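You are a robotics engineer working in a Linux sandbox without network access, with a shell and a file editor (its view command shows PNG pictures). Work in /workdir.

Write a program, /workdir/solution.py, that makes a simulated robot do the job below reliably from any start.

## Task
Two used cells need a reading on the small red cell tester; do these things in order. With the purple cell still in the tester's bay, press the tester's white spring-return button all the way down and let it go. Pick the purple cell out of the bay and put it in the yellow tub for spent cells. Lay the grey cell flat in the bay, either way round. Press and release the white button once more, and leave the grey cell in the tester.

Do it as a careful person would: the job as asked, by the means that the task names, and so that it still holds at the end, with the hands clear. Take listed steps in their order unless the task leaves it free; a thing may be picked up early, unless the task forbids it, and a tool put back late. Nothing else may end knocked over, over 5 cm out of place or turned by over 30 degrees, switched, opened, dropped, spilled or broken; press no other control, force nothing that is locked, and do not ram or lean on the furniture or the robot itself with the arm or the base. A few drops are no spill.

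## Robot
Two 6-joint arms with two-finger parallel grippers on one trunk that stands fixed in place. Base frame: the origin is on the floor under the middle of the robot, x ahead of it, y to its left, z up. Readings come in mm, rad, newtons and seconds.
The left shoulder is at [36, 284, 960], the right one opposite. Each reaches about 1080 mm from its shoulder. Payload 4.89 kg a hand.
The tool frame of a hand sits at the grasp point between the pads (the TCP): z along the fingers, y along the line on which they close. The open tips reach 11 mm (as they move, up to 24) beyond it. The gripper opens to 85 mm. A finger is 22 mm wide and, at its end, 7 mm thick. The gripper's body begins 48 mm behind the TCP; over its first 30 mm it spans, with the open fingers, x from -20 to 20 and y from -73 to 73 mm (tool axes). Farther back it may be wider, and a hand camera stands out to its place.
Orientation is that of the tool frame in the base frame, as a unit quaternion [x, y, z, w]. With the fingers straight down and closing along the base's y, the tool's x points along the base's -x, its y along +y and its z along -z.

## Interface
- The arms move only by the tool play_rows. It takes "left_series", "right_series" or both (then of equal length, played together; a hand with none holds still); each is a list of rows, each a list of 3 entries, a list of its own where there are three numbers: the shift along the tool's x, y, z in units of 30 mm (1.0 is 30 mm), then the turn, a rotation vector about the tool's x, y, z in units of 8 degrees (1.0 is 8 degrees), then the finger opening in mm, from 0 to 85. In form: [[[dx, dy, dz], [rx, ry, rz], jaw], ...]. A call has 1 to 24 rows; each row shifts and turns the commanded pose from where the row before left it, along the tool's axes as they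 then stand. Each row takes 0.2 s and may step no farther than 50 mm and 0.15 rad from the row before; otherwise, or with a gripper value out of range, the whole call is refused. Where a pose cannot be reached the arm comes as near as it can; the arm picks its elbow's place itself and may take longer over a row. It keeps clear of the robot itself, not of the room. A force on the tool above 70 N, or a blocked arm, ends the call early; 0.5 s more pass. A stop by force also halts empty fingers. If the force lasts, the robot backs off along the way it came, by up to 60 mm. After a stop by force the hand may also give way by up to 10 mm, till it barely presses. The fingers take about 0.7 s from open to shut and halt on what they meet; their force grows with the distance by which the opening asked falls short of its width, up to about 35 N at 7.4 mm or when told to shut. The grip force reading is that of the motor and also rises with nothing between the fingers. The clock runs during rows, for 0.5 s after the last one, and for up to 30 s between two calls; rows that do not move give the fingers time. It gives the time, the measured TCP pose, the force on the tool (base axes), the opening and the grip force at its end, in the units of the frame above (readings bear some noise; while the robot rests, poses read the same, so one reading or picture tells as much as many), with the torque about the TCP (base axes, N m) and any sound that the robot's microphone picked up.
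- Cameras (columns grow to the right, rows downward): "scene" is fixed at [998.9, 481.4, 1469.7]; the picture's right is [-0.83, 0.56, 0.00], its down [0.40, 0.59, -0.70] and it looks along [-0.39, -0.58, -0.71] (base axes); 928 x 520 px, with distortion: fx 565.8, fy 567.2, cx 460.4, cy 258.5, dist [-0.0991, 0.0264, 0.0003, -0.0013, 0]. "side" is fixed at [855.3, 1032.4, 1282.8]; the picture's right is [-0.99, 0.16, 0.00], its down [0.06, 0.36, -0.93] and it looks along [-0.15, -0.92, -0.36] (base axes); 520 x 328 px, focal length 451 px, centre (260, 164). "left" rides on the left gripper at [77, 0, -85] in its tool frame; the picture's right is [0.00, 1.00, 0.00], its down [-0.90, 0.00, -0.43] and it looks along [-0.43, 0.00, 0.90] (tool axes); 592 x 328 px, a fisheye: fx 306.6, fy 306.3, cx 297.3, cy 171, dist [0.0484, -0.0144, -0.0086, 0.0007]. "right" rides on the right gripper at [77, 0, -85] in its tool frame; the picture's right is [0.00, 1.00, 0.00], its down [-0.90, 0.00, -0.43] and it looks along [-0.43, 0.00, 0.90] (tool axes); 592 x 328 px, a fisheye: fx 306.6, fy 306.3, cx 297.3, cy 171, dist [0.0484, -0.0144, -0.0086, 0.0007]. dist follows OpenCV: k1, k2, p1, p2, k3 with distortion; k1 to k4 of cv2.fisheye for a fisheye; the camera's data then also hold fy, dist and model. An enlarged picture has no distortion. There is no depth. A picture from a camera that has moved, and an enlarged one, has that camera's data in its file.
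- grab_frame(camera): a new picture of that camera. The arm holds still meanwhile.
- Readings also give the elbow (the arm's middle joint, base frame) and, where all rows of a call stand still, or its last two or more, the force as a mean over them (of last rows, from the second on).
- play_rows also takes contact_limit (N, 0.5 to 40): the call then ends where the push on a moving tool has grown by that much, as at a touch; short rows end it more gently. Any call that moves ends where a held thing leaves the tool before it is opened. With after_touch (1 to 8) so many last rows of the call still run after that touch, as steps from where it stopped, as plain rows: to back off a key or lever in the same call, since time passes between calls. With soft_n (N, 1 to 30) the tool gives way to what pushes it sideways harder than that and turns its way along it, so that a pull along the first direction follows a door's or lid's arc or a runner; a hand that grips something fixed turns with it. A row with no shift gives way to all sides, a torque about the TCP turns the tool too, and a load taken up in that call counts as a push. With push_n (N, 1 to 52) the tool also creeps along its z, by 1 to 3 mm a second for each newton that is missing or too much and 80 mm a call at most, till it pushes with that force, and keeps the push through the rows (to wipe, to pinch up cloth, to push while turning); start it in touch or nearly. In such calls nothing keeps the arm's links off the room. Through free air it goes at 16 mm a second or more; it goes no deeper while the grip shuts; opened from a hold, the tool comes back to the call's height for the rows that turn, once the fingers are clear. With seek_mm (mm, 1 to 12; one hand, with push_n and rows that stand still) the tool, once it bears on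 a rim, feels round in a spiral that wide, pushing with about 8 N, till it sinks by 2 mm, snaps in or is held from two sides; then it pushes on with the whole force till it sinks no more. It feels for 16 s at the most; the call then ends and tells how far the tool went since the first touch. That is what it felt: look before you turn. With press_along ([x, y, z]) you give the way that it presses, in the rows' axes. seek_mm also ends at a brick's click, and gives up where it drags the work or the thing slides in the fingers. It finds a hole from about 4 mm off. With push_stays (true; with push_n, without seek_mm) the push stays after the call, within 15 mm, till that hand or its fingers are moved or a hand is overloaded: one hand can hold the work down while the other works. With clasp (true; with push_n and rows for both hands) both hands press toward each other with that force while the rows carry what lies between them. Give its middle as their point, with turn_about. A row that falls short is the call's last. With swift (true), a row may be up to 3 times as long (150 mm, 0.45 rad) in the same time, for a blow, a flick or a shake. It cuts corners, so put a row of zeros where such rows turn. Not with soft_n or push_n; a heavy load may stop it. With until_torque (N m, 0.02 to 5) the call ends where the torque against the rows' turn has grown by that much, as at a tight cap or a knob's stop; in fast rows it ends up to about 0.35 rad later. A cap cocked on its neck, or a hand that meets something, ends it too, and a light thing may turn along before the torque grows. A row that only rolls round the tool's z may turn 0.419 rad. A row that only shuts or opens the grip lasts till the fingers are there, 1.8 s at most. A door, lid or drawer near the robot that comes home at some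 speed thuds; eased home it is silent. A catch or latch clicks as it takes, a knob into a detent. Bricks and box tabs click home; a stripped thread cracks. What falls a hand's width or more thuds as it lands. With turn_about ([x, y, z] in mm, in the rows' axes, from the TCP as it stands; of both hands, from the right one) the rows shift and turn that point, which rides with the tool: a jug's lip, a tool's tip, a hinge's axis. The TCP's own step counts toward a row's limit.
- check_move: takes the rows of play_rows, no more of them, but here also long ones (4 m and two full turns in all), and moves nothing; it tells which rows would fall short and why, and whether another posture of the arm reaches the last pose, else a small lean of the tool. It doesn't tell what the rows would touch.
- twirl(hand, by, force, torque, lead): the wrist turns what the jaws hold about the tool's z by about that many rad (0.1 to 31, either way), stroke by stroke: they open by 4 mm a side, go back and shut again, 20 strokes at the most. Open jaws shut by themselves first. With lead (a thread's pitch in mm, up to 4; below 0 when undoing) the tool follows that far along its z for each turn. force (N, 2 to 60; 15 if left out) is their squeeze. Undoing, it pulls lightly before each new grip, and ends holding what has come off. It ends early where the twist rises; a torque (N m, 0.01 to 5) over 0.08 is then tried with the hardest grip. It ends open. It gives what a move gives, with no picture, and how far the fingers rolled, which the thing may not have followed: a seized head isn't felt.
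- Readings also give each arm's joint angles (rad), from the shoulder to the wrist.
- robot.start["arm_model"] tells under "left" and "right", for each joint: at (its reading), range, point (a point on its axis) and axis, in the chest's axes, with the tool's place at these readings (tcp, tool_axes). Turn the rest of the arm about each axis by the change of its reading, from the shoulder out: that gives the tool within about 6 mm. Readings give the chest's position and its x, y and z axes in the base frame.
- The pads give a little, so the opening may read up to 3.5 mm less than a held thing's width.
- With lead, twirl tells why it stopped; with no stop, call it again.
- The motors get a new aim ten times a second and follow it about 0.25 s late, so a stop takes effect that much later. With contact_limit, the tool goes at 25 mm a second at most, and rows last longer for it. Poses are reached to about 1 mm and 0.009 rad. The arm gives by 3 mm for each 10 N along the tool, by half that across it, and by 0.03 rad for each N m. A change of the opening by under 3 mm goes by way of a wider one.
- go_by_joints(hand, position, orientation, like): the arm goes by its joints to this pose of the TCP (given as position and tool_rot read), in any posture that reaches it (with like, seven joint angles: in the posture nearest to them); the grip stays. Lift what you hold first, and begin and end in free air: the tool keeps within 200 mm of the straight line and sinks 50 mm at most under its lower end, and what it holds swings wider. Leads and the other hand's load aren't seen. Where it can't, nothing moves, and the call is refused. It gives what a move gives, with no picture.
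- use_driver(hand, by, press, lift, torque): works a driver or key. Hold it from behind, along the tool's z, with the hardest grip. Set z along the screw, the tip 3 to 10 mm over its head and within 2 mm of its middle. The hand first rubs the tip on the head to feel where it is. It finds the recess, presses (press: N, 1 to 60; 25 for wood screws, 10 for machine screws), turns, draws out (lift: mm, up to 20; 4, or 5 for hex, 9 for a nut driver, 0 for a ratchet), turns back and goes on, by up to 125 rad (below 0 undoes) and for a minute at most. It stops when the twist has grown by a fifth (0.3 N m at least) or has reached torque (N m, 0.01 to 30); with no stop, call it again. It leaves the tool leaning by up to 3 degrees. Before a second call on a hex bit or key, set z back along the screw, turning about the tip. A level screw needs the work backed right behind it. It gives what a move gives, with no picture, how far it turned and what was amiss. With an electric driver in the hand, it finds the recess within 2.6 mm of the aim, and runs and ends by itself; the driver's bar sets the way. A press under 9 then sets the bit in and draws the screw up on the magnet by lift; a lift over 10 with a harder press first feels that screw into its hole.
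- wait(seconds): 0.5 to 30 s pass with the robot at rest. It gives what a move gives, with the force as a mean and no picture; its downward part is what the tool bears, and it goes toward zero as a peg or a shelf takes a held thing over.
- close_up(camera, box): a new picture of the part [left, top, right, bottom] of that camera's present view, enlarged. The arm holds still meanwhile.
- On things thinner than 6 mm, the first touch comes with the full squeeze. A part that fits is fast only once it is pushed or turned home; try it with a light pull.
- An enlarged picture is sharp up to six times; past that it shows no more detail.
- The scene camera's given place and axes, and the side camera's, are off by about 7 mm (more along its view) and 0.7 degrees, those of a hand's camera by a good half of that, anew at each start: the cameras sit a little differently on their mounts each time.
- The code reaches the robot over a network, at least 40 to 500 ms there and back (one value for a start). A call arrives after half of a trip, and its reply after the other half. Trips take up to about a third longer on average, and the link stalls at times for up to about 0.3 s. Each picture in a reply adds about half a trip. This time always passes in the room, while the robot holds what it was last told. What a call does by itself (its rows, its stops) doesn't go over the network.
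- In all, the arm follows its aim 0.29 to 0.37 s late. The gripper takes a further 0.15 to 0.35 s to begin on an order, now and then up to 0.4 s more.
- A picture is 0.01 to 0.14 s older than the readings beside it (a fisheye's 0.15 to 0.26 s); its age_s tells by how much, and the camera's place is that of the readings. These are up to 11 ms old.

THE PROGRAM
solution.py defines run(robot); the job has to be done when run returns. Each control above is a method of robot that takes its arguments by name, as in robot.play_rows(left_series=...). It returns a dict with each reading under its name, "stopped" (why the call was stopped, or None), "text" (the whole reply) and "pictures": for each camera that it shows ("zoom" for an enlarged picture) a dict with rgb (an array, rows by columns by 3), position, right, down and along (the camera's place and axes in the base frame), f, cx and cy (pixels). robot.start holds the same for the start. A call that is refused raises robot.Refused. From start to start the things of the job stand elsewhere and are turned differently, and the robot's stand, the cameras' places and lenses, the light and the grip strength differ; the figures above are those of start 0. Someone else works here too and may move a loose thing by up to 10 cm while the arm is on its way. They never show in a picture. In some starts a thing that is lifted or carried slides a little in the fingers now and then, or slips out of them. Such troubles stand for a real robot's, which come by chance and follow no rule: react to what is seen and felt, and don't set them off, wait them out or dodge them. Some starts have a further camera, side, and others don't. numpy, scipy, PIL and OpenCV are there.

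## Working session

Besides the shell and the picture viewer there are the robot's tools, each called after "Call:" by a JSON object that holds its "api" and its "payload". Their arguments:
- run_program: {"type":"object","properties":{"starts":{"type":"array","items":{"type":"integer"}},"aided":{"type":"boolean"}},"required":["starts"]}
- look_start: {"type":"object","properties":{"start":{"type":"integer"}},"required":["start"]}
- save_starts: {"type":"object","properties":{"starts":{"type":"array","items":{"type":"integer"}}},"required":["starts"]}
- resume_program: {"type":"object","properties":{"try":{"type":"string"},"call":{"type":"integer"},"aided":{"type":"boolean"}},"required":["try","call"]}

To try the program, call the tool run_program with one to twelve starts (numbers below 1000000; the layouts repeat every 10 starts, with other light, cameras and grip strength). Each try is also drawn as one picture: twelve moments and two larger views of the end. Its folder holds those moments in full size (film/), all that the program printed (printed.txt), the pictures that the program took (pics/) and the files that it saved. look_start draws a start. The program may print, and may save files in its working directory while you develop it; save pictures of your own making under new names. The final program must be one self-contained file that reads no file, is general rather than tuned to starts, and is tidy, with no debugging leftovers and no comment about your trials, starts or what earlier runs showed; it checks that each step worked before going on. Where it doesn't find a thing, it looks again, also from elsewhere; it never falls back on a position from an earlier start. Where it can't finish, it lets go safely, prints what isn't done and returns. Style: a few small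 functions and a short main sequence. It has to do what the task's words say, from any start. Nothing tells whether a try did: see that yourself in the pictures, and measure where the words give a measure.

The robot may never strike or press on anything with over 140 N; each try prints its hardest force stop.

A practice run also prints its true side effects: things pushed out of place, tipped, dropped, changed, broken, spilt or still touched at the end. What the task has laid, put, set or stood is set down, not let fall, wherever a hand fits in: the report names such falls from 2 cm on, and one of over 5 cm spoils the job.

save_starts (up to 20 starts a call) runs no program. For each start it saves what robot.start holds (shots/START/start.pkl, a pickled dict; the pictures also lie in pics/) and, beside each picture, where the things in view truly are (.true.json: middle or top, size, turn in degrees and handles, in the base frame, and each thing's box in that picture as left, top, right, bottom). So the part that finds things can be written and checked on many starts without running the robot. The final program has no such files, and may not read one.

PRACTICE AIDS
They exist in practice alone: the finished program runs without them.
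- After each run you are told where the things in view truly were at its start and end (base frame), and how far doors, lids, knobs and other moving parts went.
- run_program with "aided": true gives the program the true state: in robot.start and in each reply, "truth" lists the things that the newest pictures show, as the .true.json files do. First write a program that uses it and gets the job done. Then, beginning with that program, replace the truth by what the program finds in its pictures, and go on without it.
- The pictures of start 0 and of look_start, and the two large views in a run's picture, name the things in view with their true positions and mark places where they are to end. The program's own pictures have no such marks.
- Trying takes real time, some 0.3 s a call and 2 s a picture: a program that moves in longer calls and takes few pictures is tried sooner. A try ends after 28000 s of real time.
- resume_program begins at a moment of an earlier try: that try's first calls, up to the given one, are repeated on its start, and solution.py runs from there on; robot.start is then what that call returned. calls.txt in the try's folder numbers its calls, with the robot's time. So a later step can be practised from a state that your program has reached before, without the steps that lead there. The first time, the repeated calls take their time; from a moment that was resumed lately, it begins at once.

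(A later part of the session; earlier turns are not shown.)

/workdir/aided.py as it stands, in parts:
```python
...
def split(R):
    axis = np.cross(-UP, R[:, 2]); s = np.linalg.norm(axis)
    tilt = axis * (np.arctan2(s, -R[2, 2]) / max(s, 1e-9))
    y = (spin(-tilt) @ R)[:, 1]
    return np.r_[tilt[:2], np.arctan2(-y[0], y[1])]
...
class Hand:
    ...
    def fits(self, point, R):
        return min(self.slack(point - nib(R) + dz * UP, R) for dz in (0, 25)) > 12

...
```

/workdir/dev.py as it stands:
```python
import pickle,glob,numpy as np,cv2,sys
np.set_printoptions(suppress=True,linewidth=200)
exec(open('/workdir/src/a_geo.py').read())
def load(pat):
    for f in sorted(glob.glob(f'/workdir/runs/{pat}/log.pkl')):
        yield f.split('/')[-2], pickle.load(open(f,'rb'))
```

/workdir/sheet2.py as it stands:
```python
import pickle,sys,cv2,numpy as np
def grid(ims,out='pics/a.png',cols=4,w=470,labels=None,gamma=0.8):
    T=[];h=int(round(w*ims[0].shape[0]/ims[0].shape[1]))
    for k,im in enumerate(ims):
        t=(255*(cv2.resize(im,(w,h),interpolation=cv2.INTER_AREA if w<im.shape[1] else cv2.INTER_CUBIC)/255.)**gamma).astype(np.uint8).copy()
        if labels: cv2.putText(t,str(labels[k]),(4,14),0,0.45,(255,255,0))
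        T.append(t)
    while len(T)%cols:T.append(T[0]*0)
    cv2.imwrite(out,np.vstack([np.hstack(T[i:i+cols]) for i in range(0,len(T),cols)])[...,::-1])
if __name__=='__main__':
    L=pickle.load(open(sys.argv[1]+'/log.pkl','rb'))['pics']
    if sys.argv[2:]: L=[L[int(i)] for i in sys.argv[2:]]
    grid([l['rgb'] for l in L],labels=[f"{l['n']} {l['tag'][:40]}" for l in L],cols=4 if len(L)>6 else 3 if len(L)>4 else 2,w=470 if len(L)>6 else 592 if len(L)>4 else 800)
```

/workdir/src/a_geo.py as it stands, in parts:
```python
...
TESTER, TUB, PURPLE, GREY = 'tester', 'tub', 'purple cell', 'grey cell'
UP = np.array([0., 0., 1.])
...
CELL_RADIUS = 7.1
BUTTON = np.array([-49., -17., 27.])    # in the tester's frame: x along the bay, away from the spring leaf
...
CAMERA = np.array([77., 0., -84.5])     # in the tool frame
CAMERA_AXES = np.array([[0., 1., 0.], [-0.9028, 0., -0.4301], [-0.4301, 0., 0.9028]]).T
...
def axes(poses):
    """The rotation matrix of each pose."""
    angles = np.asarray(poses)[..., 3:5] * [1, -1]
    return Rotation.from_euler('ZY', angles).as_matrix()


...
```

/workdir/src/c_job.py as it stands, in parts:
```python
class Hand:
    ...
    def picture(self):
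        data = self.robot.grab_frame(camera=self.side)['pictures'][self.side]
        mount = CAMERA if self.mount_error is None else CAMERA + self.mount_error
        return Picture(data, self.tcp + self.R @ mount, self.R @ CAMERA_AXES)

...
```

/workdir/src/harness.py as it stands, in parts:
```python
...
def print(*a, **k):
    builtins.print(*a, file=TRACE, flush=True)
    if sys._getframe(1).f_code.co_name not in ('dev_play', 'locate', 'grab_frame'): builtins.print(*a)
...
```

```bash
cd /workdir; for s in 41 42 48; do echo "== $s"; grep -v "^    locate" runs/014_start$s/trace.txt | grep -B3 -A2 "slipped" | cut -c1-130; done; python3 - <<'EOF'
from dev import *
from sheet2 import grid
ims=[];lab=[]
for name,L in load('014*'):
    for d in L['pics']:
        for side,h in d['hands'].items():
            if h['holding'] and d['camera']==side and 'confirm' in d['tag']:
                n=PURPLE if 'purple' in d['tag'] else GREY
                t=d['truth'].get(n)
                c=h['R'].T@(t[:3]-h['tcp'])
                print(name[-2:],d['n'],n[:4],d['tag'][:12],'tool xyz',c.round(1),'tilt',np.degrees(t[4]).round(),'tool x pitch',np.degrees(np.arcsin(-h['R'][2,0])).round(),'w',h['opening'])
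                ims.append(d['rgb'][:,130:460]);lab.append(name[-2:]+' '+str(d['n']))
grid(ims,cols=5,w=370,labels=lab)
EOF
```

```text
== 41
 166.4 r feel<pick<load_grey                [1001.  -294.1  752. ] F [0.1 0.2 0.1] w 24.2  
 168.4 r grip<pick<load_grey                [1001.  -294.1  751.9] F [-0.1 -0.  -0. ] w 14.4  
 171.2 r over<rise<pick<load_grey           [1000.1 -294.8  819.1] F [-0.2 -0.2  0.3] w 0.0 stopped in row 10 (right hand): the he
load_grey: the cell slipped out of the fingers
 176.5 r find<load_grey                     [ 971.8 -290.3  839.8] F [-0.  -0.1 -0.1] w 84.8  
      truth: grey cell [990.0 -293.0 757.0 -22 136] pic 28
== 42
 127.8 r feel<pick<load_grey                [ 921.4 -246.   750.9] F [ 0.1  0.1 -0. ] w 23.5  
 129.7 r grip<pick<load_grey                [ 922.3 -245.5  751.3] F [-0.  -0.1  0.2] w 13.9  
 132.4 r over<rise<pick<load_grey           [ 920.4 -246.9  819.2] F [-0.5 -0.3  0.1] w 0.1 stopped in row 10 (right hand): the he
load_grey: the cell slipped out of the fingers
 140.0 r find<load_grey                     [ 898.8 -241.2  839.6] F [ 0.2 -0.   0.2] w 85.2  
      truth: grey cell [947.0 -289.0 757.0 123 13] pic 22
--
 156.4 r feel<pick<load_grey                [ 952.5 -298.6  750.2] F [ 0.2 -0.1  0.2] w 24.5  
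 158.2 r grip<pick<load_grey                [ 952.5 -298.6  750.2] F [-0.   0.   0.1] w 14.5  
 160.8 r over<rise<pick<load_grey           [ 952.4 -298.5  819. ] F [-0.4  0.2  0.1] w 0.1 stopped in row 10 (right hand): the he
load_grey: the cell slipped out of the fingers
 168.1 r find<load_grey                     [ 928.  -290.2  839.1] F [ 0.1  0.2 -0.1] w 85.0  
      truth: grey cell [963.0 -314.0 757.0 120 9] pic 25
== 48
  64.6 l feel<pick<bin_purple               [962.9   2.  768.3] F [ 0.8 -0.9  1.4] w 23.7  
  66.4 l grip<pick<bin_purple               [962.8   1.9 767.2] F [ 0.2 -0.2  0.4] w 14.3  
  68.5 l over<rise<pick<bin_purple          [963.2   3.  818.3] F [ 0.3 -0.2  0.2] w 0.1 stopped in row 8 (left hand): the held th
bin_purple: the cell slipped out of the fingers
  70.9 l find<bin_purple                    [946.5  22.9 838.4] F [0.2 0.3 0. ] w 85.2  
      truth: purple cell [965.0 -1.0 776.0 -89 47] pic 13
41 15 purp confirm<drop tool xyz [ 4.4 -0.3 18. ] tilt 10.0 tool x pitch 15.0 w 14.1
41 31 grey confirm<load tool xyz [19.   0.  15.7] tilt 135.0 tool x pitch 27.0 w 13.8
42 15 purp confirm<drop tool xyz [ 5.2 -0.1 18.4] tilt 10.0 tool x pitch 15.0 w 13.8
42 28 grey confirm<load tool xyz [21.8  0.4 17.3] tilt 19.0 tool x pitch 27.0 w 14.3
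44 15 purp confirm<drop tool xyz [ 3.9 -0.  20.3] tilt 8.0 tool x pitch 25.0 w 14.2
44 25 grey confirm<load tool xyz [19.5 -0.4 15.1] tilt 17.0 tool x pitch 40.0 w 14.0
45 15 purp confirm<drop tool xyz [ 4.9  0.2 20.8] tilt 16.0 tool x pitch 25.0 w 14.6
45 22 grey confirm<load tool xyz [19.8  0.3 16.1] tilt 17.0 tool x pitch 30.0 w 13.9
48 18 purp confirm<drop tool xyz [ 3.8  0.3 18.7] tilt 61.0 tool x pitch 25.0 w 14.5
48 28 grey confirm<load tool xyz [20.7 -0.4 15.5] tilt 17.0 tool x pitch 30.0 w 14.0
```

View /workdir/pics/a.png

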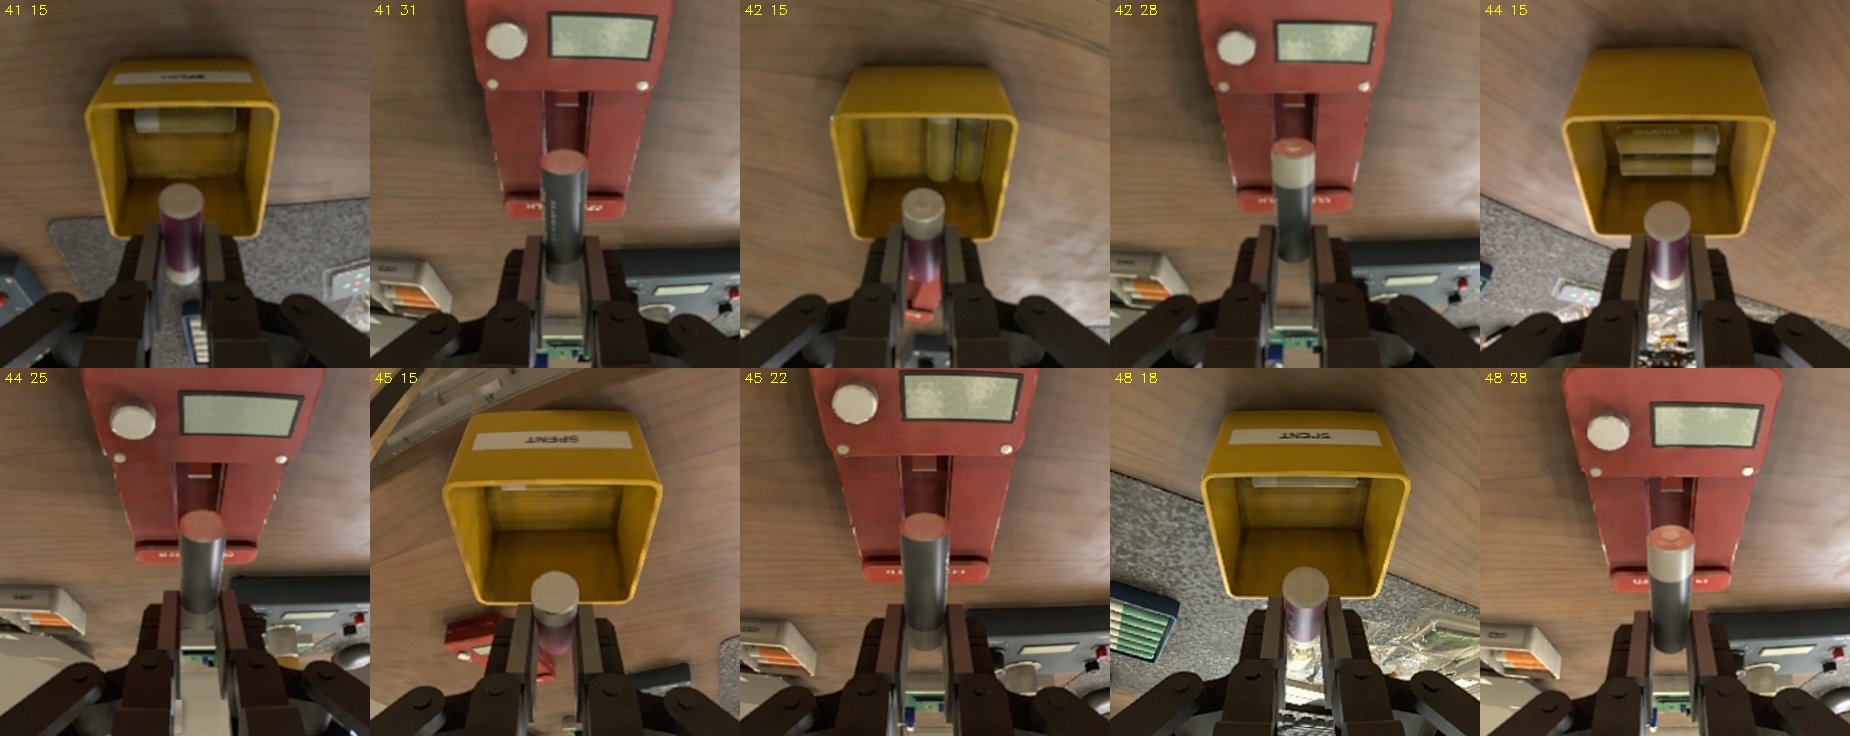

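```bash
cd /workdir/src; cat > b_vis.py <<'EOF'
# Colour contrasts, as weights on a difference of log RGB.
REDDER = np.array([2.5, -2.5, 0.])
YELLOWER = np.array([0.6, 1.0, -1.6])
PURPLER = np.array([1.0, -4.0, 3.0])
GREYER = np.array([-4.5, 0., 2.5])
LIGHTER = np.array([0., 1.0, 1.0])


def outline(centre, size, corner, count, contrast):
    """Edges round a level rectangle with rounded corners. An edge is [point, outward normal, contrast]."""
    angles = (np.arange(count) + 0.5) * 2 * np.pi / count
    rays = np.c_[np.cos(angles), np.sin(angles)]
    points = rays / np.abs(rays).max(axis=1, keepdims=True) * size / 2
    cores = np.clip(points, corner - np.array(size) / 2, np.array(size) / 2 - corner)
    normals = (points - cores) / np.linalg.norm(points - cores, axis=1, keepdims=True)
    return [[centre + np.r_[core + corner * normal, 0], np.r_[normal, 0], contrast] for core, normal in zip(cores, normals)]


def cell_edges(body):
    """A cell along x, with its light cap ahead and z towards the camera."""
    arc = [CELL_RADIUS * np.array([np.sin(angle), np.cos(angle)]) for angle in np.linspace(-0.9, 0.9, 6)]
    sides = [[[x, side * CELL_RADIUS, 0], [0, side, 0], body if x < 12 else LIGHTER]
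             for x in np.r_[np.linspace(-22, 9, 9), 16, 21] for side in (-1, 1)]
    rings = [[[x, y, z], [way, 0, 0], contrast] for y, z in arc
             for x, way, contrast in ((-24.5, -1, body), (12.5, -1, LIGHTER), (12.5, -1, -body), (24., 1, LIGHTER))]
    return sides + rings


class Model:
    """How a thing looks: its edges, and points on it whose log(R/G) and log(B/G) lie within known bounds."""

    def __init__(self, edges, patch, low, high, least_score):
        self.points, self.normals, self.contrasts = np.array(edges, np.float32).transpose(1, 0, 2)
        self.patch = np.array(patch, np.float32)
        self.low, self.high, self.least_score = np.array(low), np.array(high), least_score


CELL_BODY = list(itertools.product((-18, -6, 6), (-4, 0, 4), [6]))
MODELS = {
    TESTER: Model(outline([-12, 0, 21], [112, 56], 7, 24, REDDER) + outline([-12, 0, 2], [112, 56], 7, 24, REDDER)
                  + outline([-49, 9, 23.8], [12, 27], 0.5, 32, LIGHTER)
                  + outline(BUTTON, [11.4, 11.4], 5.7, 12, -REDDER) + outline(BUTTON - 3 * UP, [11.4, 11.4], 5.7, 12, -REDDER)
                  + outline([-33, 23, 23.7], [3.2, 3.2], 1.6, 6, LIGHTER) + outline([-33, -23, 23.7], [3.2, 3.2], 1.6, 6, LIGHTER),
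                  list(itertools.product((-62, -36, -15, 15, 39), (-15, 15), [22])), [0.55, -0.5], [3, 0.3], 0.3),
    TUB: Model(outline([0, 0, 50], [74, 74], 6, 32, YELLOWER) + outline([0, 0, 1], [74, 74], 6, 32, YELLOWER),
               list(itertools.product((-30, 0, 30), (-30, 30), [48])), [0, -4], [0.6, -0.8], 0.2),
    PURPLE: Model(cell_edges(PURPLER), CELL_BODY, [0.25, 0], [2, 1], 0.3),
    GREY: Model(cell_edges(GREYER), CELL_BODY, [-0.2, -0.35], [0.25, 0.2], 0.3),
}


class Picture:
    """A camera's picture, in which points of the room can be looked up."""

    def __init__(self, data, position=None, frame=None, opening=None):
        self.data = data
        self.position = np.array(data['position']) if position is None else position
        self.frame = np.array([data['right'], data['down'], data['along']]).T if frame is None else frame
        self.tones = np.log(cv2.GaussianBlur(np.float32(data['rgb']), (0, 0), 0.7) + 8)
        if opening is not None:     # blank out the hand's own fingers
            self.tones[205:, np.abs(np.arange(self.tones.shape[1]) - data['cx']) > opening - 10] = np.nan

    def colours(self, points):
        """Log RGB at an N x M array of points; NaN where they are out of sight."""
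        data, lens = self.data, self.data['dist']
        x, y, z = np.moveaxis(np.float32(points - self.position) @ np.float32(self.frame), -1, 0)
        radius = np.hypot(x, y) + 1e-6
        angle = np.minimum(np.arctan2(radius, z), 1.2)
        bent, terms = (angle, lens[::-1]) if data['model'] == 'fisheye' else (np.tan(angle), lens[1::-1])
        scale = bent * np.polyval(np.float32([*terms, 1]), bent ** 2) / radius
        return cv2.remap(self.tones, np.float32(data['cx'] + data['f'] * x * scale), np.float32(data['cy'] + data['fy'] * y * scale),
                         cv2.INTER_LINEAR, borderValue=[np.nan] * 3)

    def likeness(self, name, poses, gap):
        """How well each pose fits the picture (up to 1), comparing colours this far to both sides of each edge."""
        model, R = MODELS[name], axes(poses)
        if name in (PURPLE, GREY):
            side = np.cross(self.position - poses[:, :3], R[:, :, 0])
            side /= np.linalg.norm(side, axis=1, keepdims=True)
            R = np.stack([R[:, :, 0], side, np.cross(R[:, :, 0], side)], axis=2)
        inner, outer, patch = (self.colours(poses[:, None, :3] + local @ R.transpose(0, 2, 1)) for local in
                               (model.points - gap * model.normals, model.points + gap * model.normals, model.patch))
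        edges = np.tanh(((inner - outer) * model.contrasts).sum(axis=2))
        seen = np.maximum(np.isfinite(edges).sum(axis=1), 0.7 * edges.shape[1])
        return np.nansum(edges, axis=1) / seen * np.minimum(1.5 * model.matches(patch).mean(axis=1), 1)


def matches(self, colours):
    tint = colours[..., ::2] - colours[..., 1:2]
    return ((tint > self.low) & (tint < self.high)).all(axis=-1)
Model.matches = matches


def locate(name, pictures, guess, spread):
    """The pose within guess +- spread that fits the pictures best, by a narrowing random search; None if none fits."""
    random, spread = np.random.default_rng(0), np.array(spread, float)
    count = int(np.clip(spread[0] * spread[1], 600, 90000))
    poses = guess + spread * random.uniform(-1, 1, (count, 5))
    for gap in np.geomspace(5, 0.8, 16):
        scores = np.concatenate([np.mean([picture.likeness(name, part, gap) for picture in pictures], axis=0)
                                 for part in np.array_split(poses, len(poses) // 5000 + 1)])
        best = poses[np.argsort(-scores)[:int(10 * gap) + 12]]
        first, second, third = best[random.integers(len(best), size=(3, 600))]
        jitter = random.normal(size=(600, 5)) * [1, 1, 1, 0.03, 0.03] * gap ** 2 / 6
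        mixed = (second - third) * random.choice([0, 0.6], size=(600, 1))
        poses = np.clip(np.r_[best, first + mixed + jitter], guess - spread, guess + spread)
    locate.note = '%.2f' % scores.max(); locate.score = scores.max(); locate.best = best[0]
    return best[0] if scores.max() > MODELS[name].least_score else None


EOF
cd /workdir; cat >> dev.py <<'EOF'
exec(open('/workdir/src/b_vis.py').read())
import time
def fmt(p): return 'None' if p is None else '[%.1f %.1f %.1f %.1f %.1f]' % (*p[:3], *np.degrees(p[3:]))
def mk(d, mount=None):
    if d['camera']=='scene': return Picture(d)
    h=d['hands'][d['camera']]
    return Picture(d,h['tcp']+h['R']@(CAMERA+(0 if mount is None else mount)),h['R']@CAMERA_AXES,h['opening'])
def px(pic,P):
    d=pic.data;x,y,z=((P-pic.position)@pic.frame).T;r=np.hypot(x,y);a=np.arctan2(r,z)
    b,t=(a,d['dist'][::-1]) if d['model']=='fisheye' else (np.tan(a),d['dist'][1::-1])
    s=b*np.polyval([*t,1],b*b)/r
    return np.c_[d['cx']+d['f']*x*s,d['cy']+d['fy']*y*s]
def overlay(pic,name,pose,half=None,out=400):
    m=MODELS[name];R=axes(pose)
    if name in(PURPLE,GREY):
        s=np.cross(pic.position-pose[:3],R[:,0]);s/=np.linalg.norm(s);R=np.c_[R[:,0],s,np.cross(R[:,0],s)]
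    q=px(pic,pose[:3]+m.points@R.T);c=(q.max(0)+q.min(0))/2;half=half or np.ptp(q,axis=0).max()*0.65
    k=out/2/half;M=np.array([[k,0,out/2-k*c[0]],[0,k,out/2-k*c[1]]])
    im=cv2.warpAffine(pic.data['rgb'],M,(out,out),flags=cv2.INTER_CUBIC)
    for u in q*k+M[:,2]: cv2.circle(im,tuple(np.round(u).astype(int)),1,(0,255,255),-1)
    return im
EOF
python3 - <<'EOF'
from dev import *
from sheet2 import grid
ims=[];lab=[]
for name,L in list(load('013*'))[:4]:
    for c in L['calls']:
        if c['tag'].startswith('calibrate') and c['pics'][0]<12:
            d=L['pics'][c['pics'][0]];p=mk(d);t=time.time()
            pose=locate(TESTER,[p],c['truth'],[25,25,25,.1,0])
            print(name,d['n'],fmt(pose-c['truth']) if pose is not None else None,locate.note,'%.2f s'%(time.time()-t))
            ims.append(overlay(p,TESTER,locate.best,out=460));lab.append(locate.note)
grid(ims,cols=4,w=460,labels=lab)
EOF
```

```text
013_start40 4 [0.8 -5.3 4.4 -0.5 0.0] 0.55 0.27 s
013_start40 5 [-4.2 0.2 5.5 0.1 0.0] 0.62 0.31 s
013_start40 6 [-0.2 3.1 5.5 0.5 0.0] 0.62 0.21 s
013_start41 4 [0.5 1.5 -3.7 -0.4 0.0] 0.56 0.19 s
013_start41 5 [-1.0 -1.7 -3.4 0.8 0.0] 0.61 0.21 s
013_start41 6 [3.8 -2.2 -2.5 0.0 0.0] 0.63 0.23 s
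013_start42 4 [4.2 1.6 -7.2 -0.9 0.0] 0.55 0.23 s
013_start42 5 [1.3 -2.1 -6.0 -0.7 0.0] 0.59 0.19 s
013_start42 6 [2.0 2.5 -8.5 0.8 0.0] 0.61 0.18 s
013_start43 4 [0.9 1.1 7.3 -0.3 0.0] 0.60 0.19 s
013_start43 5 [-4.1 3.7 8.6 0.4 0.0] 0.64 0.18 s
013_start43 6 [-4.2 -0.6 3.7 -0.2 0.0] 0.66 0.19 s
```

View /workdir/pics/a.png

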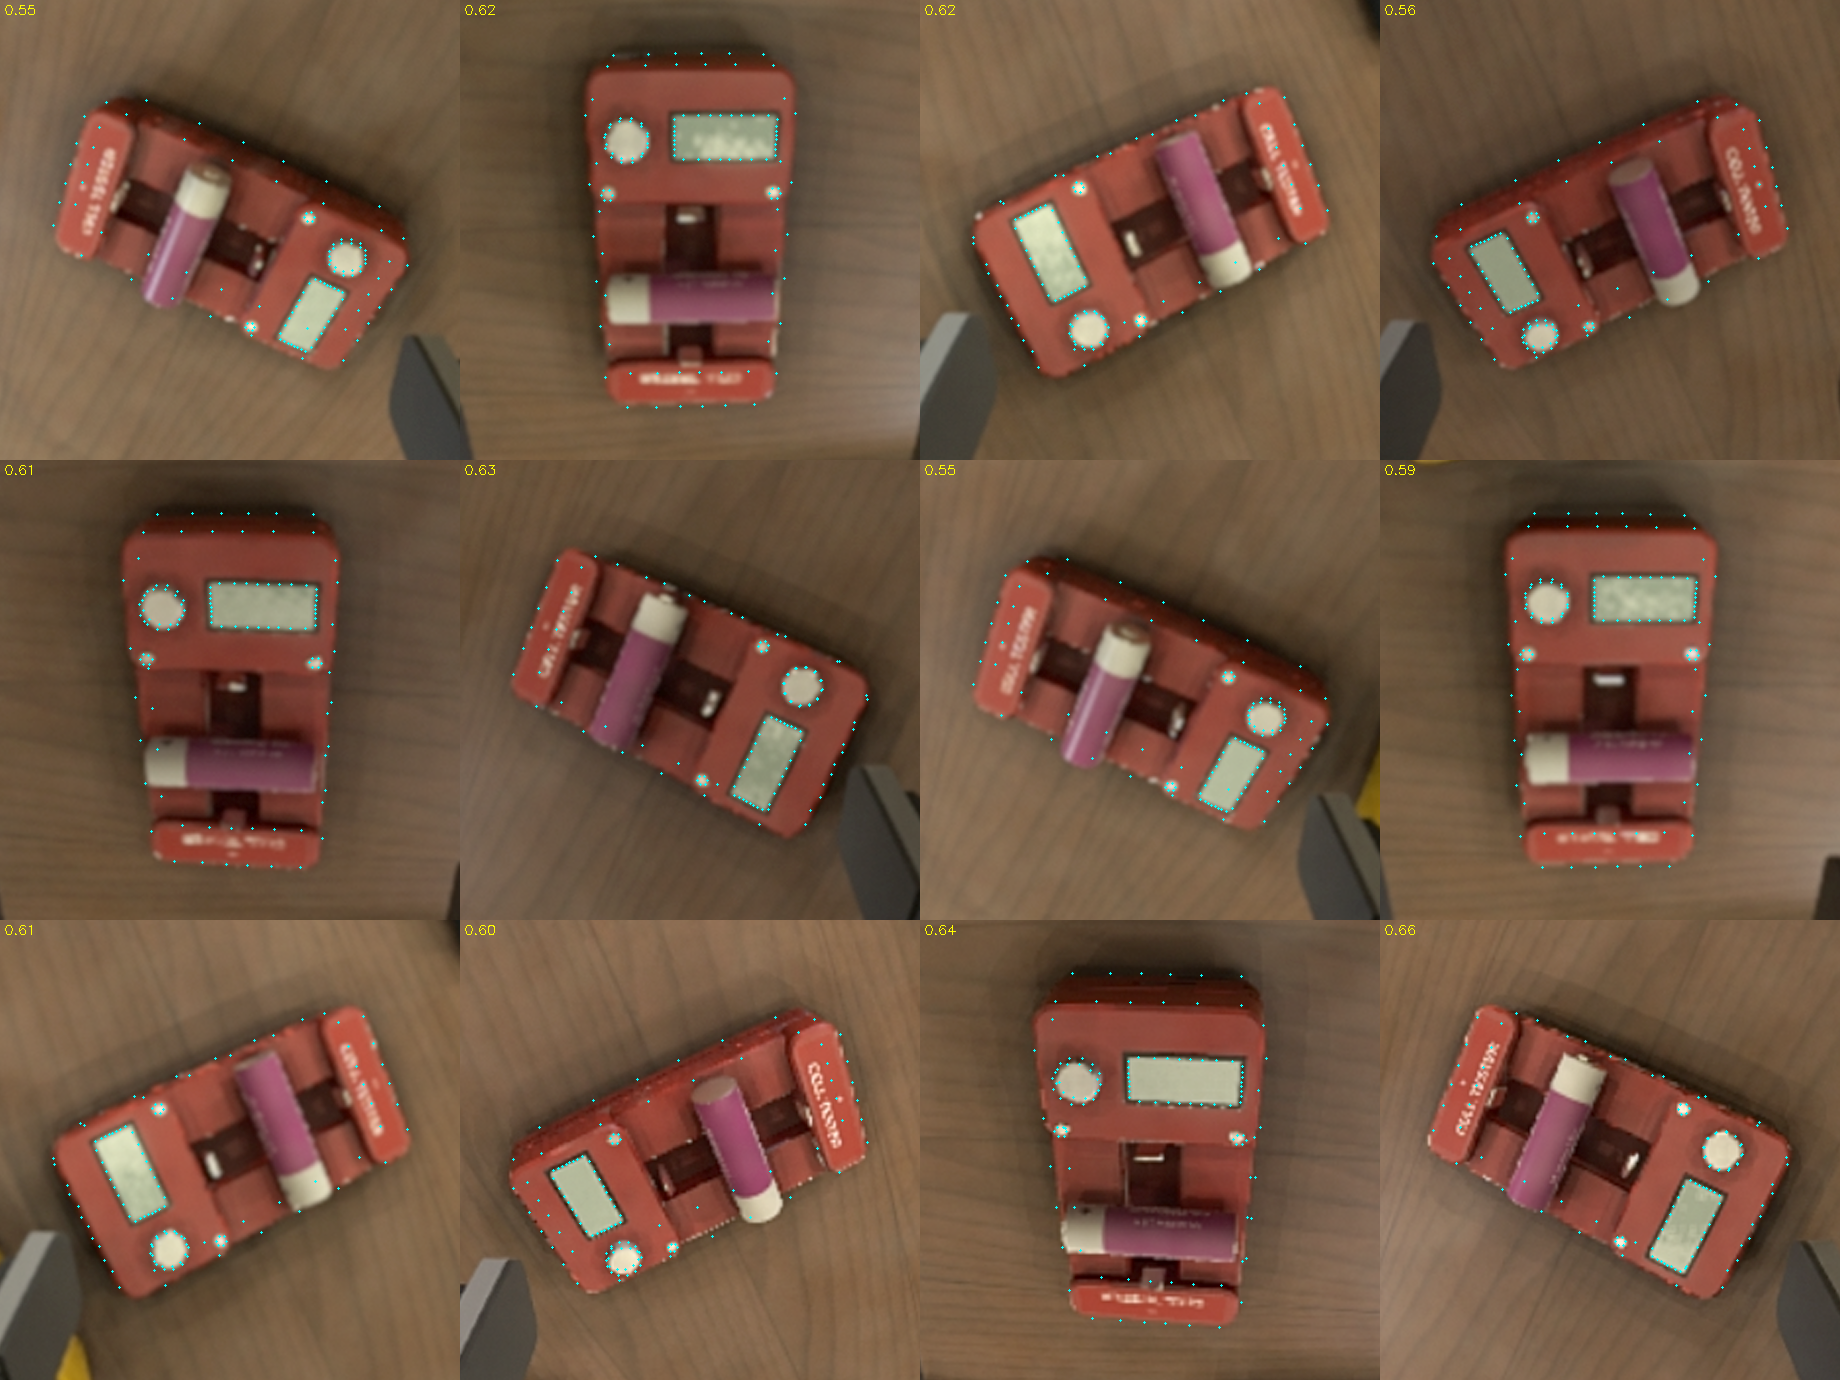

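```bash
cd /workdir; cat > replay.py <<'EOF'
from dev import *
from multiprocessing import Pool
def calib(pics, guess):
    poses=[];sc=[]
    for p in pics:
        locate(TESTER,[p],guess,[25,25,25,.1,0]);poses.append(locate.best);sc.append(locate.score)
    A=np.vstack([np.c_[np.eye(3),-p.frame@CAMERA_AXES.T] for p in pics]);b=np.concatenate([q[:3] for q in poses])
    W=np.eye(9)
    if WEIGHT:
        from scipy.linalg import block_diag
        W=block_diag(*[np.diag([1,1,WEIGHT])@p.frame.T for p in pics])
    x=np.linalg.lstsq(W@A,W@b,rcond=None)[0]
    return x,np.abs(W@(A@x-b)).max(),poses
WEIGHT=0.3
def one(f):
    L=pickle.load(open(f,'rb'));name=f.split('/')[-2];out=[];mount={}
    cal=[c for c in L['calls'] if c['tag'].startswith('calibrate')]
    for i in range(0,len(cal)-2,3):
        ds=[L['pics'][c['pics'][0]] for c in cal[i:i+3]];t=cal[i]['truth']
        x,res,poses=calib([mk(d) for d in ds],t);mount[ds[0]['camera']]=x[3:]
        out.append(dict(run=name,kind='calib',name=TESTER,err=np.r_[x[:3]-t[:3],np.degrees(np.mean([q[3] for q in poses])-t[3])],score=res,mount=x[3:],pics=[d['n'] for d in ds]))
    if CAL_ONLY: return out
    for c in L['calls']:
        if c['tag'].startswith('calibrate') or not any(c['spread']):continue
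        ds=[L['pics'][i] for i in c['pics']];cam=ds[0]['camera']
        if cam=='scene' or (ONLY and c['name'] not in ONLY): continue
        pics=[mk(d,mount.get(cam) if d['hands'][cam]['mount'] is not None else None) for d in ds]
        sp=np.array(c['spread'],float);g=c['guess'].copy()
        if c['name'] in(PURPLE,GREY):
            g[4]=0
            if sp[0]>100 and g[2]>800: g[2]=757
        locate(c['name'],pics,g,sp);t=c['truth'];b=locate.best
        kind='confirm' if sp[0]<3 else 'fine' if sp[0]<30 else 'wide' if sp[0]<200 else 'over'
        if ds[0]['hands'][cam]['holding']: kind+='H'
        inside=t is not None and np.all(np.abs(t[:2]-g[:2])<=sp[:2]+1)
        err=np.full(4,np.nan)
        if t is not None:
            per=np.pi/2 if c['name']==TUB else 2*np.pi
            err=np.r_[b[:3]-t[:3],np.degrees((b[3]-t[3]+per/2)%per-per/2)]
        out.append(dict(run=name,kind=kind if inside else kind+'-absent',name=c['name'],err=err,score=locate.score,pics=c['pics'],best=b,mount=mount.get(cam),truth=t))
    return out
CAL_ONLY='cal' in sys.argv; ONLY=[n for n in (TESTER,TUB,PURPLE,GREY) if n.split()[0] in sys.argv]
if __name__=='__main__':
    files=sorted(sum([glob.glob(f'/workdir/runs/{p}/log.pkl') for p in sys.argv[1].split(',')],[]))
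    R=sum(Pool(2).map(one,files,1),[]);pickle.dump(R,open('replay.pkl','wb'))
    for key in sorted({(r['name'],r['kind']) for r in R}):
        Q=[r for r in R if (r['name'],r['kind'])==key];E=np.array([r['err'] for r in Q]);S=np.array([r['score'] for r in Q])
        if 'absent' in key[1]: print(f'{key[0]:11s} {key[1]:14s} n={len(Q):3d} score max {S.max():.2f}');continue
        print(f'{key[0]:11s} {key[1]:14s} n={len(Q):3d} score {S.min():.2f} {np.median(S):.2f} {S.max():.2f} mean',E.mean(0).round(1),'sd',E.std(0).round(1),'max',np.abs(E).max(0).round(1))
EOF
export OMP_NUM_THREADS=1; time python3 replay.py '012*,013*,014*'
```

```text
grey cell   confirm        n= 21 score 0.48 0.57 0.66 mean [ 0.6 -0.6 -1.4  1.3] sd [1.2 0.9 0.3 1.3] max [2.4 2.5 1.5 2.9]
grey cell   confirm-absent n=  2 score max 0.01
grey cell   fine           n= 39 score 0.28 0.58 0.80 mean [-0.2 -0.4 -1.8  0.7] sd [1.2 0.9 2.5 3.1] max [6.1 2.  6.8 6.5]
grey cell   over           n= 15 score 0.37 0.39 0.51 mean [  9.7 152.7   0.1 -36.1] sd [102.1 156.4   0.   40.8] max [241.3 396.5   0.1 118.5]
grey cell   wide           n= 39 score 0.29 0.59 0.86 mean [-4.  -4.8 -0.1  0.9] sd [21.8 19.9  0.8  5.9] max [138.4 126.8   5.   23.8]
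purple cell confirm        n= 22 score 0.40 0.55 0.81 mean [-0.1 -0.4 -1.5  0. ] sd [0.6 1.4 0.1 0.7] max [1.4 2.5 1.5 1.2]
purple cell fine           n= 22 score 0.47 0.59 0.67 mean [ 0.4 -0.1 -1.7  0.1] sd [0.8 0.6 1.6 1.3] max [2.2 1.1 5.6 2.5]
purple cell wide           n= 22 score 0.19 0.62 0.72 mean [ 0.  -0.5 -1.3  0.4] sd [1.  1.4 4.6 1.7] max [ 2.4  2.5 19.   5.1]
tester      calib          n= 23 score 0.08 0.49 0.80 mean [ 0.9  0.  -1.3 -0.1] sd [0.7 0.3 2.1 0.2] max [2.4 0.7 5.4 0.5]
tester      confirm        n= 32 score 0.41 0.59 0.70 mean [ 0.  -1.  -0.6 -0.4] sd [0.7 0.5 1.2 0.5] max [1.3 2.2 1.5 1.5]
tester      confirmH       n= 16 score 0.50 0.63 0.68 mean [ 2.   0.2 -0.7  0.1] sd [0.7 0.5 1.  0.3] max [2.5 1.  1.5 0.8]
tester      fine           n= 32 score 0.27 0.53 0.61 mean [ 0.4 -0.2  0.   0.2] sd [0.5 0.4 0.  0.9] max [1.5 1.2 0.  4.7]
tester      over           n= 15 score 0.19 0.29 0.46 mean [-0.9  3.1  0.  -0.2] sd [1.7 4.6 0.  1.3] max [ 3.5 10.1  0.   2.8]
tester      wide           n= 55 score 0.47 0.54 0.62 mean [ 0.8 -0.6  0.  -0.2] sd [1.8 1.9 0.  0.5] max [5.5 5.9 0.  1.4]
tub         confirmH       n= 16 score 0.14 0.20 0.26 mean [-0.1 -0.4 -1.2  0.3] sd [1.2 1.4 0.8 1.1] max [2.5 2.5 1.5 2.9]
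tub         fineH          n= 16 score 0.12 0.18 0.25 mean [-1.6  0.1  0.   0.7] sd [1.4 1.7 0.  2.3] max [4.9 3.  0.  4.7]
tub         over           n= 16 score 0.17 0.27 0.37 mean [-6.9 -1.5 -0.1 -1.1] sd [11.   6.4  0.3  4. ] max [33.1 17.5  1.  12.1]
tub         wideH          n= 16 score 0.20 0.26 0.36 mean [-1.2  1.6  0.  -0.1] sd [3.4 8.  0.  1.3] max [ 8.5 15.   0.   3. ]
real	1m57.135s
user	3m29.345s
sys	0m8.488s
```

```bash
cd /workdir; grep -h "feel<press" runs/01[234]*/trace.txt runs/012*/printed.txt | cut -c8-140 | sed 's/feel<press_button[<a-z_]* *//' | awk '{printf "%s%s", $0, (NR%2?"  |  ":"\n")}' | sed 's/stopped in row//g'; echo; grep -h "feel<load" runs/01[34]*/trace.txt | grep "w 0\." | cut -c44-140 | sed 's/stopped in row//g'| awk '{printf "%s%s", $0, (NR%2?"  |  ":"\n")}'
```

```text
r [862.5 -66.7 774.3] F [0.3 1.2 1.7] w 0.0  12  click  |  r [860.2 -67.  774. ] F [0.3 0.5 1.3] w 0.0  11  click
l [862.7 -66.7 774.3] F [ 1.2 -1.4  1.4] w 0.0  13  click  |  r [858.9 -66.  774.2] F [0.7 1.2 1.1] w 0.0  12  click
r [862.5 -67.2 774.2] F [0.7 0.9 2.4] w 0.0  12  click  |  r [861.5 -66.9 774.2] F [0.6 1.2 2. ] w 0.0  11  click
l [912.6 -17.1 774.4] F [ 1.3 -0.4  2.2] w 0.0  11  click  |  l [910.3 -17.  774.4] F [ 1.2 -0.2  1.8] w 0.1  12  click
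l [912.8 -16.6 774.4] F [ 0.4 -0.1  1.4] w 0.0  12  click  |  r [911.9 -17.8 774.4] F [-0.8 -0.9  1.6] w 0.1  13  click
r [912.7 -16.7 774. ] F [0.2 0.4 1.9] w 0.0  12  click  |  r [910.4 -17.5 774.3] F [0.3 0.  1.6] w 0.2  12  click
l [863.   32.  774.1] F [1.2 0.4 2.4] w 0.1  14  click  |  l [859.9  33.2 774.3] F [ 1.1 -0.6  2. ] w 0.1  11  click
l [913.1  33.8 774.2] F [0.5 0.3 2.3] w 0.0  12  click  |  l [911.5  33.7 774.2] F [ 0.3 -0.9  0.9] w 0.0  13  click
l [913.1 -18.1 774.3] F [ 0.3 -0.1  1.3] w 0.0  12  click  |  r [912.6 -17.4 774.3] F [ 1.  -0.1  1.1] w 0.0  12  click
l [863.  -16.4 774.4] F [ 0.8 -0.3  1.7] w 0.0  11  click  |  r [862.2 -17.  774.2] F [1.3 0.6 1. ] w 0.2  12  click
l [863.4 -67.  774.2] F [ 0.6 -0.6  0.8] w 0.0  13  click  |  r [861.9 -67.2 774.3] F [ 0.7 -0.2  2.7] w 0.1  12  click
r [862.6 -67.  774.2] F [0.3 0.9 1. ] w 0.0  11  click  |  r [860.  -67.6 774.3] F [ 1.6 -0.2  1.1] w 0.1  11  click
l [912.9 -16.6 774.4] F [ 0.7 -0.4  1.4] w 0.0  13  click  |  r [912.3 -17.  774.2] F [-0.2 -0.1  1.9] w 0.0  12  click
r [912.6 -16.4 774.3] F [0.4 0.  1.3] w 0.2  12  click  |  r [912.2 -16.8 774.4] F [0.9 1.  1.2] w 0.1  12  click
l [913.3 -17.8 774.3] F [ 0.2 -0.1  2.5] w 0.0  12  click  |  r [912.7 -16.8 774.3] F [-0.3 -0.3  1.6] w 0.2  12  click
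l [914.3  33.4 774.5] F [0.  0.4 1.3] w 0.2  13  click  |  l [912.6  33.8 774.3] F [ 2.2 -0.3  1.7] w 0.0  13  click, click

 [920.4 -49.5 775.5] F [ 0.  -0.3  2.6] w 0.3  19    |   [920.4 -50.1 775.6] F [-0.1 -0.5  1. ] w 0.0  19  
 [920.3 -50.5 775.6] F [-0.4  0.4  1.9] w 0.0  20    |   [970.6  -0.4 775.4] F [0.1 1.1 1.9] w 0.0  19  
 [971.   -0.7 775.6] F [-0.1  0.2  1.8] w 0.1  21    |   [970.7   0.5 775.6] F [0.3 0.  1. ] w 0.2  21  
 [921.2  50.3 775.6] F [-0.4 -0.3  1.1] w 0.1  20    |   [970.5  49.7 775.6] F [-3.6 -0.1 11.7] w 0.2  21  
 [971.7   0.9 775.7] F [ 1.1 -1.3 12.2] w 0.0  19    |   [921.3   1.1 775.5] F [ 0.7 -0.4  1.7] w 0.0  20  
 [922.1 -49.6 775.5] F [-0.3  0.3  1.6] w 0.2  18    |   [921.2 -49.6 775.9] F [ 0.9 -0.1  1.8] w 0.0  20  
 [972.8  -0.3 775.8] F [-0.2 -0.5  1. ] w 0.0  21    |   [970.9   0.8 775.6] F [ 0.3 -0.1  2.1] w 0.0  19  
 [971.9   0.3 775.6] F [ 0.7 -0.7  1.9] w 0.1  20    |  
```

```bash
cd /workdir; cat > show.py <<'EOF'
from dev import *
from sheet2 import grid
R=pickle.load(open('replay.pkl','rb'));C={}
def pics(run):
    if run not in C:
        if len(C)>6: C.clear()
        C[run]=pickle.load(open(f'runs/{run}/log.pkl','rb'))['pics']
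    return C[run]
def show(Q,cols=6,w=300,half=None):
    ims=[];lab=[]
    for r in Q:
        for n in r['pics']:
            d=pics(r['run'])[n];cam=d['camera']
            p=mk(d,r['mount'] if cam!='scene' and d['hands'][cam]['mount'] is not None else None)
            ims.append(overlay(p,r['name'],r['best'],out=w,half=half));lab.append(f"{r['run'][1:3]}/{r['run'][9:]}:{n} {r['kind'][:5]} {r['score']:.2f} {np.abs(r['err'][:3]).max():.1f}")
    grid(ims,cols=cols,w=w,labels=lab)
EOF
python3 - <<'EOF'
from show import *
Q=[r for r in R if r['name']==GREY and r['kind']=='over'][:6]+[r for r in R if r['name']==GREY and r['kind']=='wide' and np.abs(r['err'][:2]).max()>5]
Q+=sorted([r for r in R if r['name']==GREY and r['kind']=='fine'],key=lambda r:r['score'])[:3]
Q+=sorted([r for r in R if r['name']==PURPLE and r['kind']=='wide'],key=lambda r:r['score'])[:1]
Q+=sorted([r for r in R if r['name']==TESTER and r['kind']=='fine'],key=lambda r:r['score'])[:1]
Q+=sorted([r for r in R if r['name']==TUB and r['kind']=='fineH'],key=lambda r:r['score'])[:2]+[r for r in R if r['name']==TUB and r['kind']=='confirmH'][:2]+sorted([r for r in R if r['name']==TUB and r['kind']=='over'],key=lambda r:r['score'])[:2]
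show(Q[:30])
EOF
```

```text
(no output)
```

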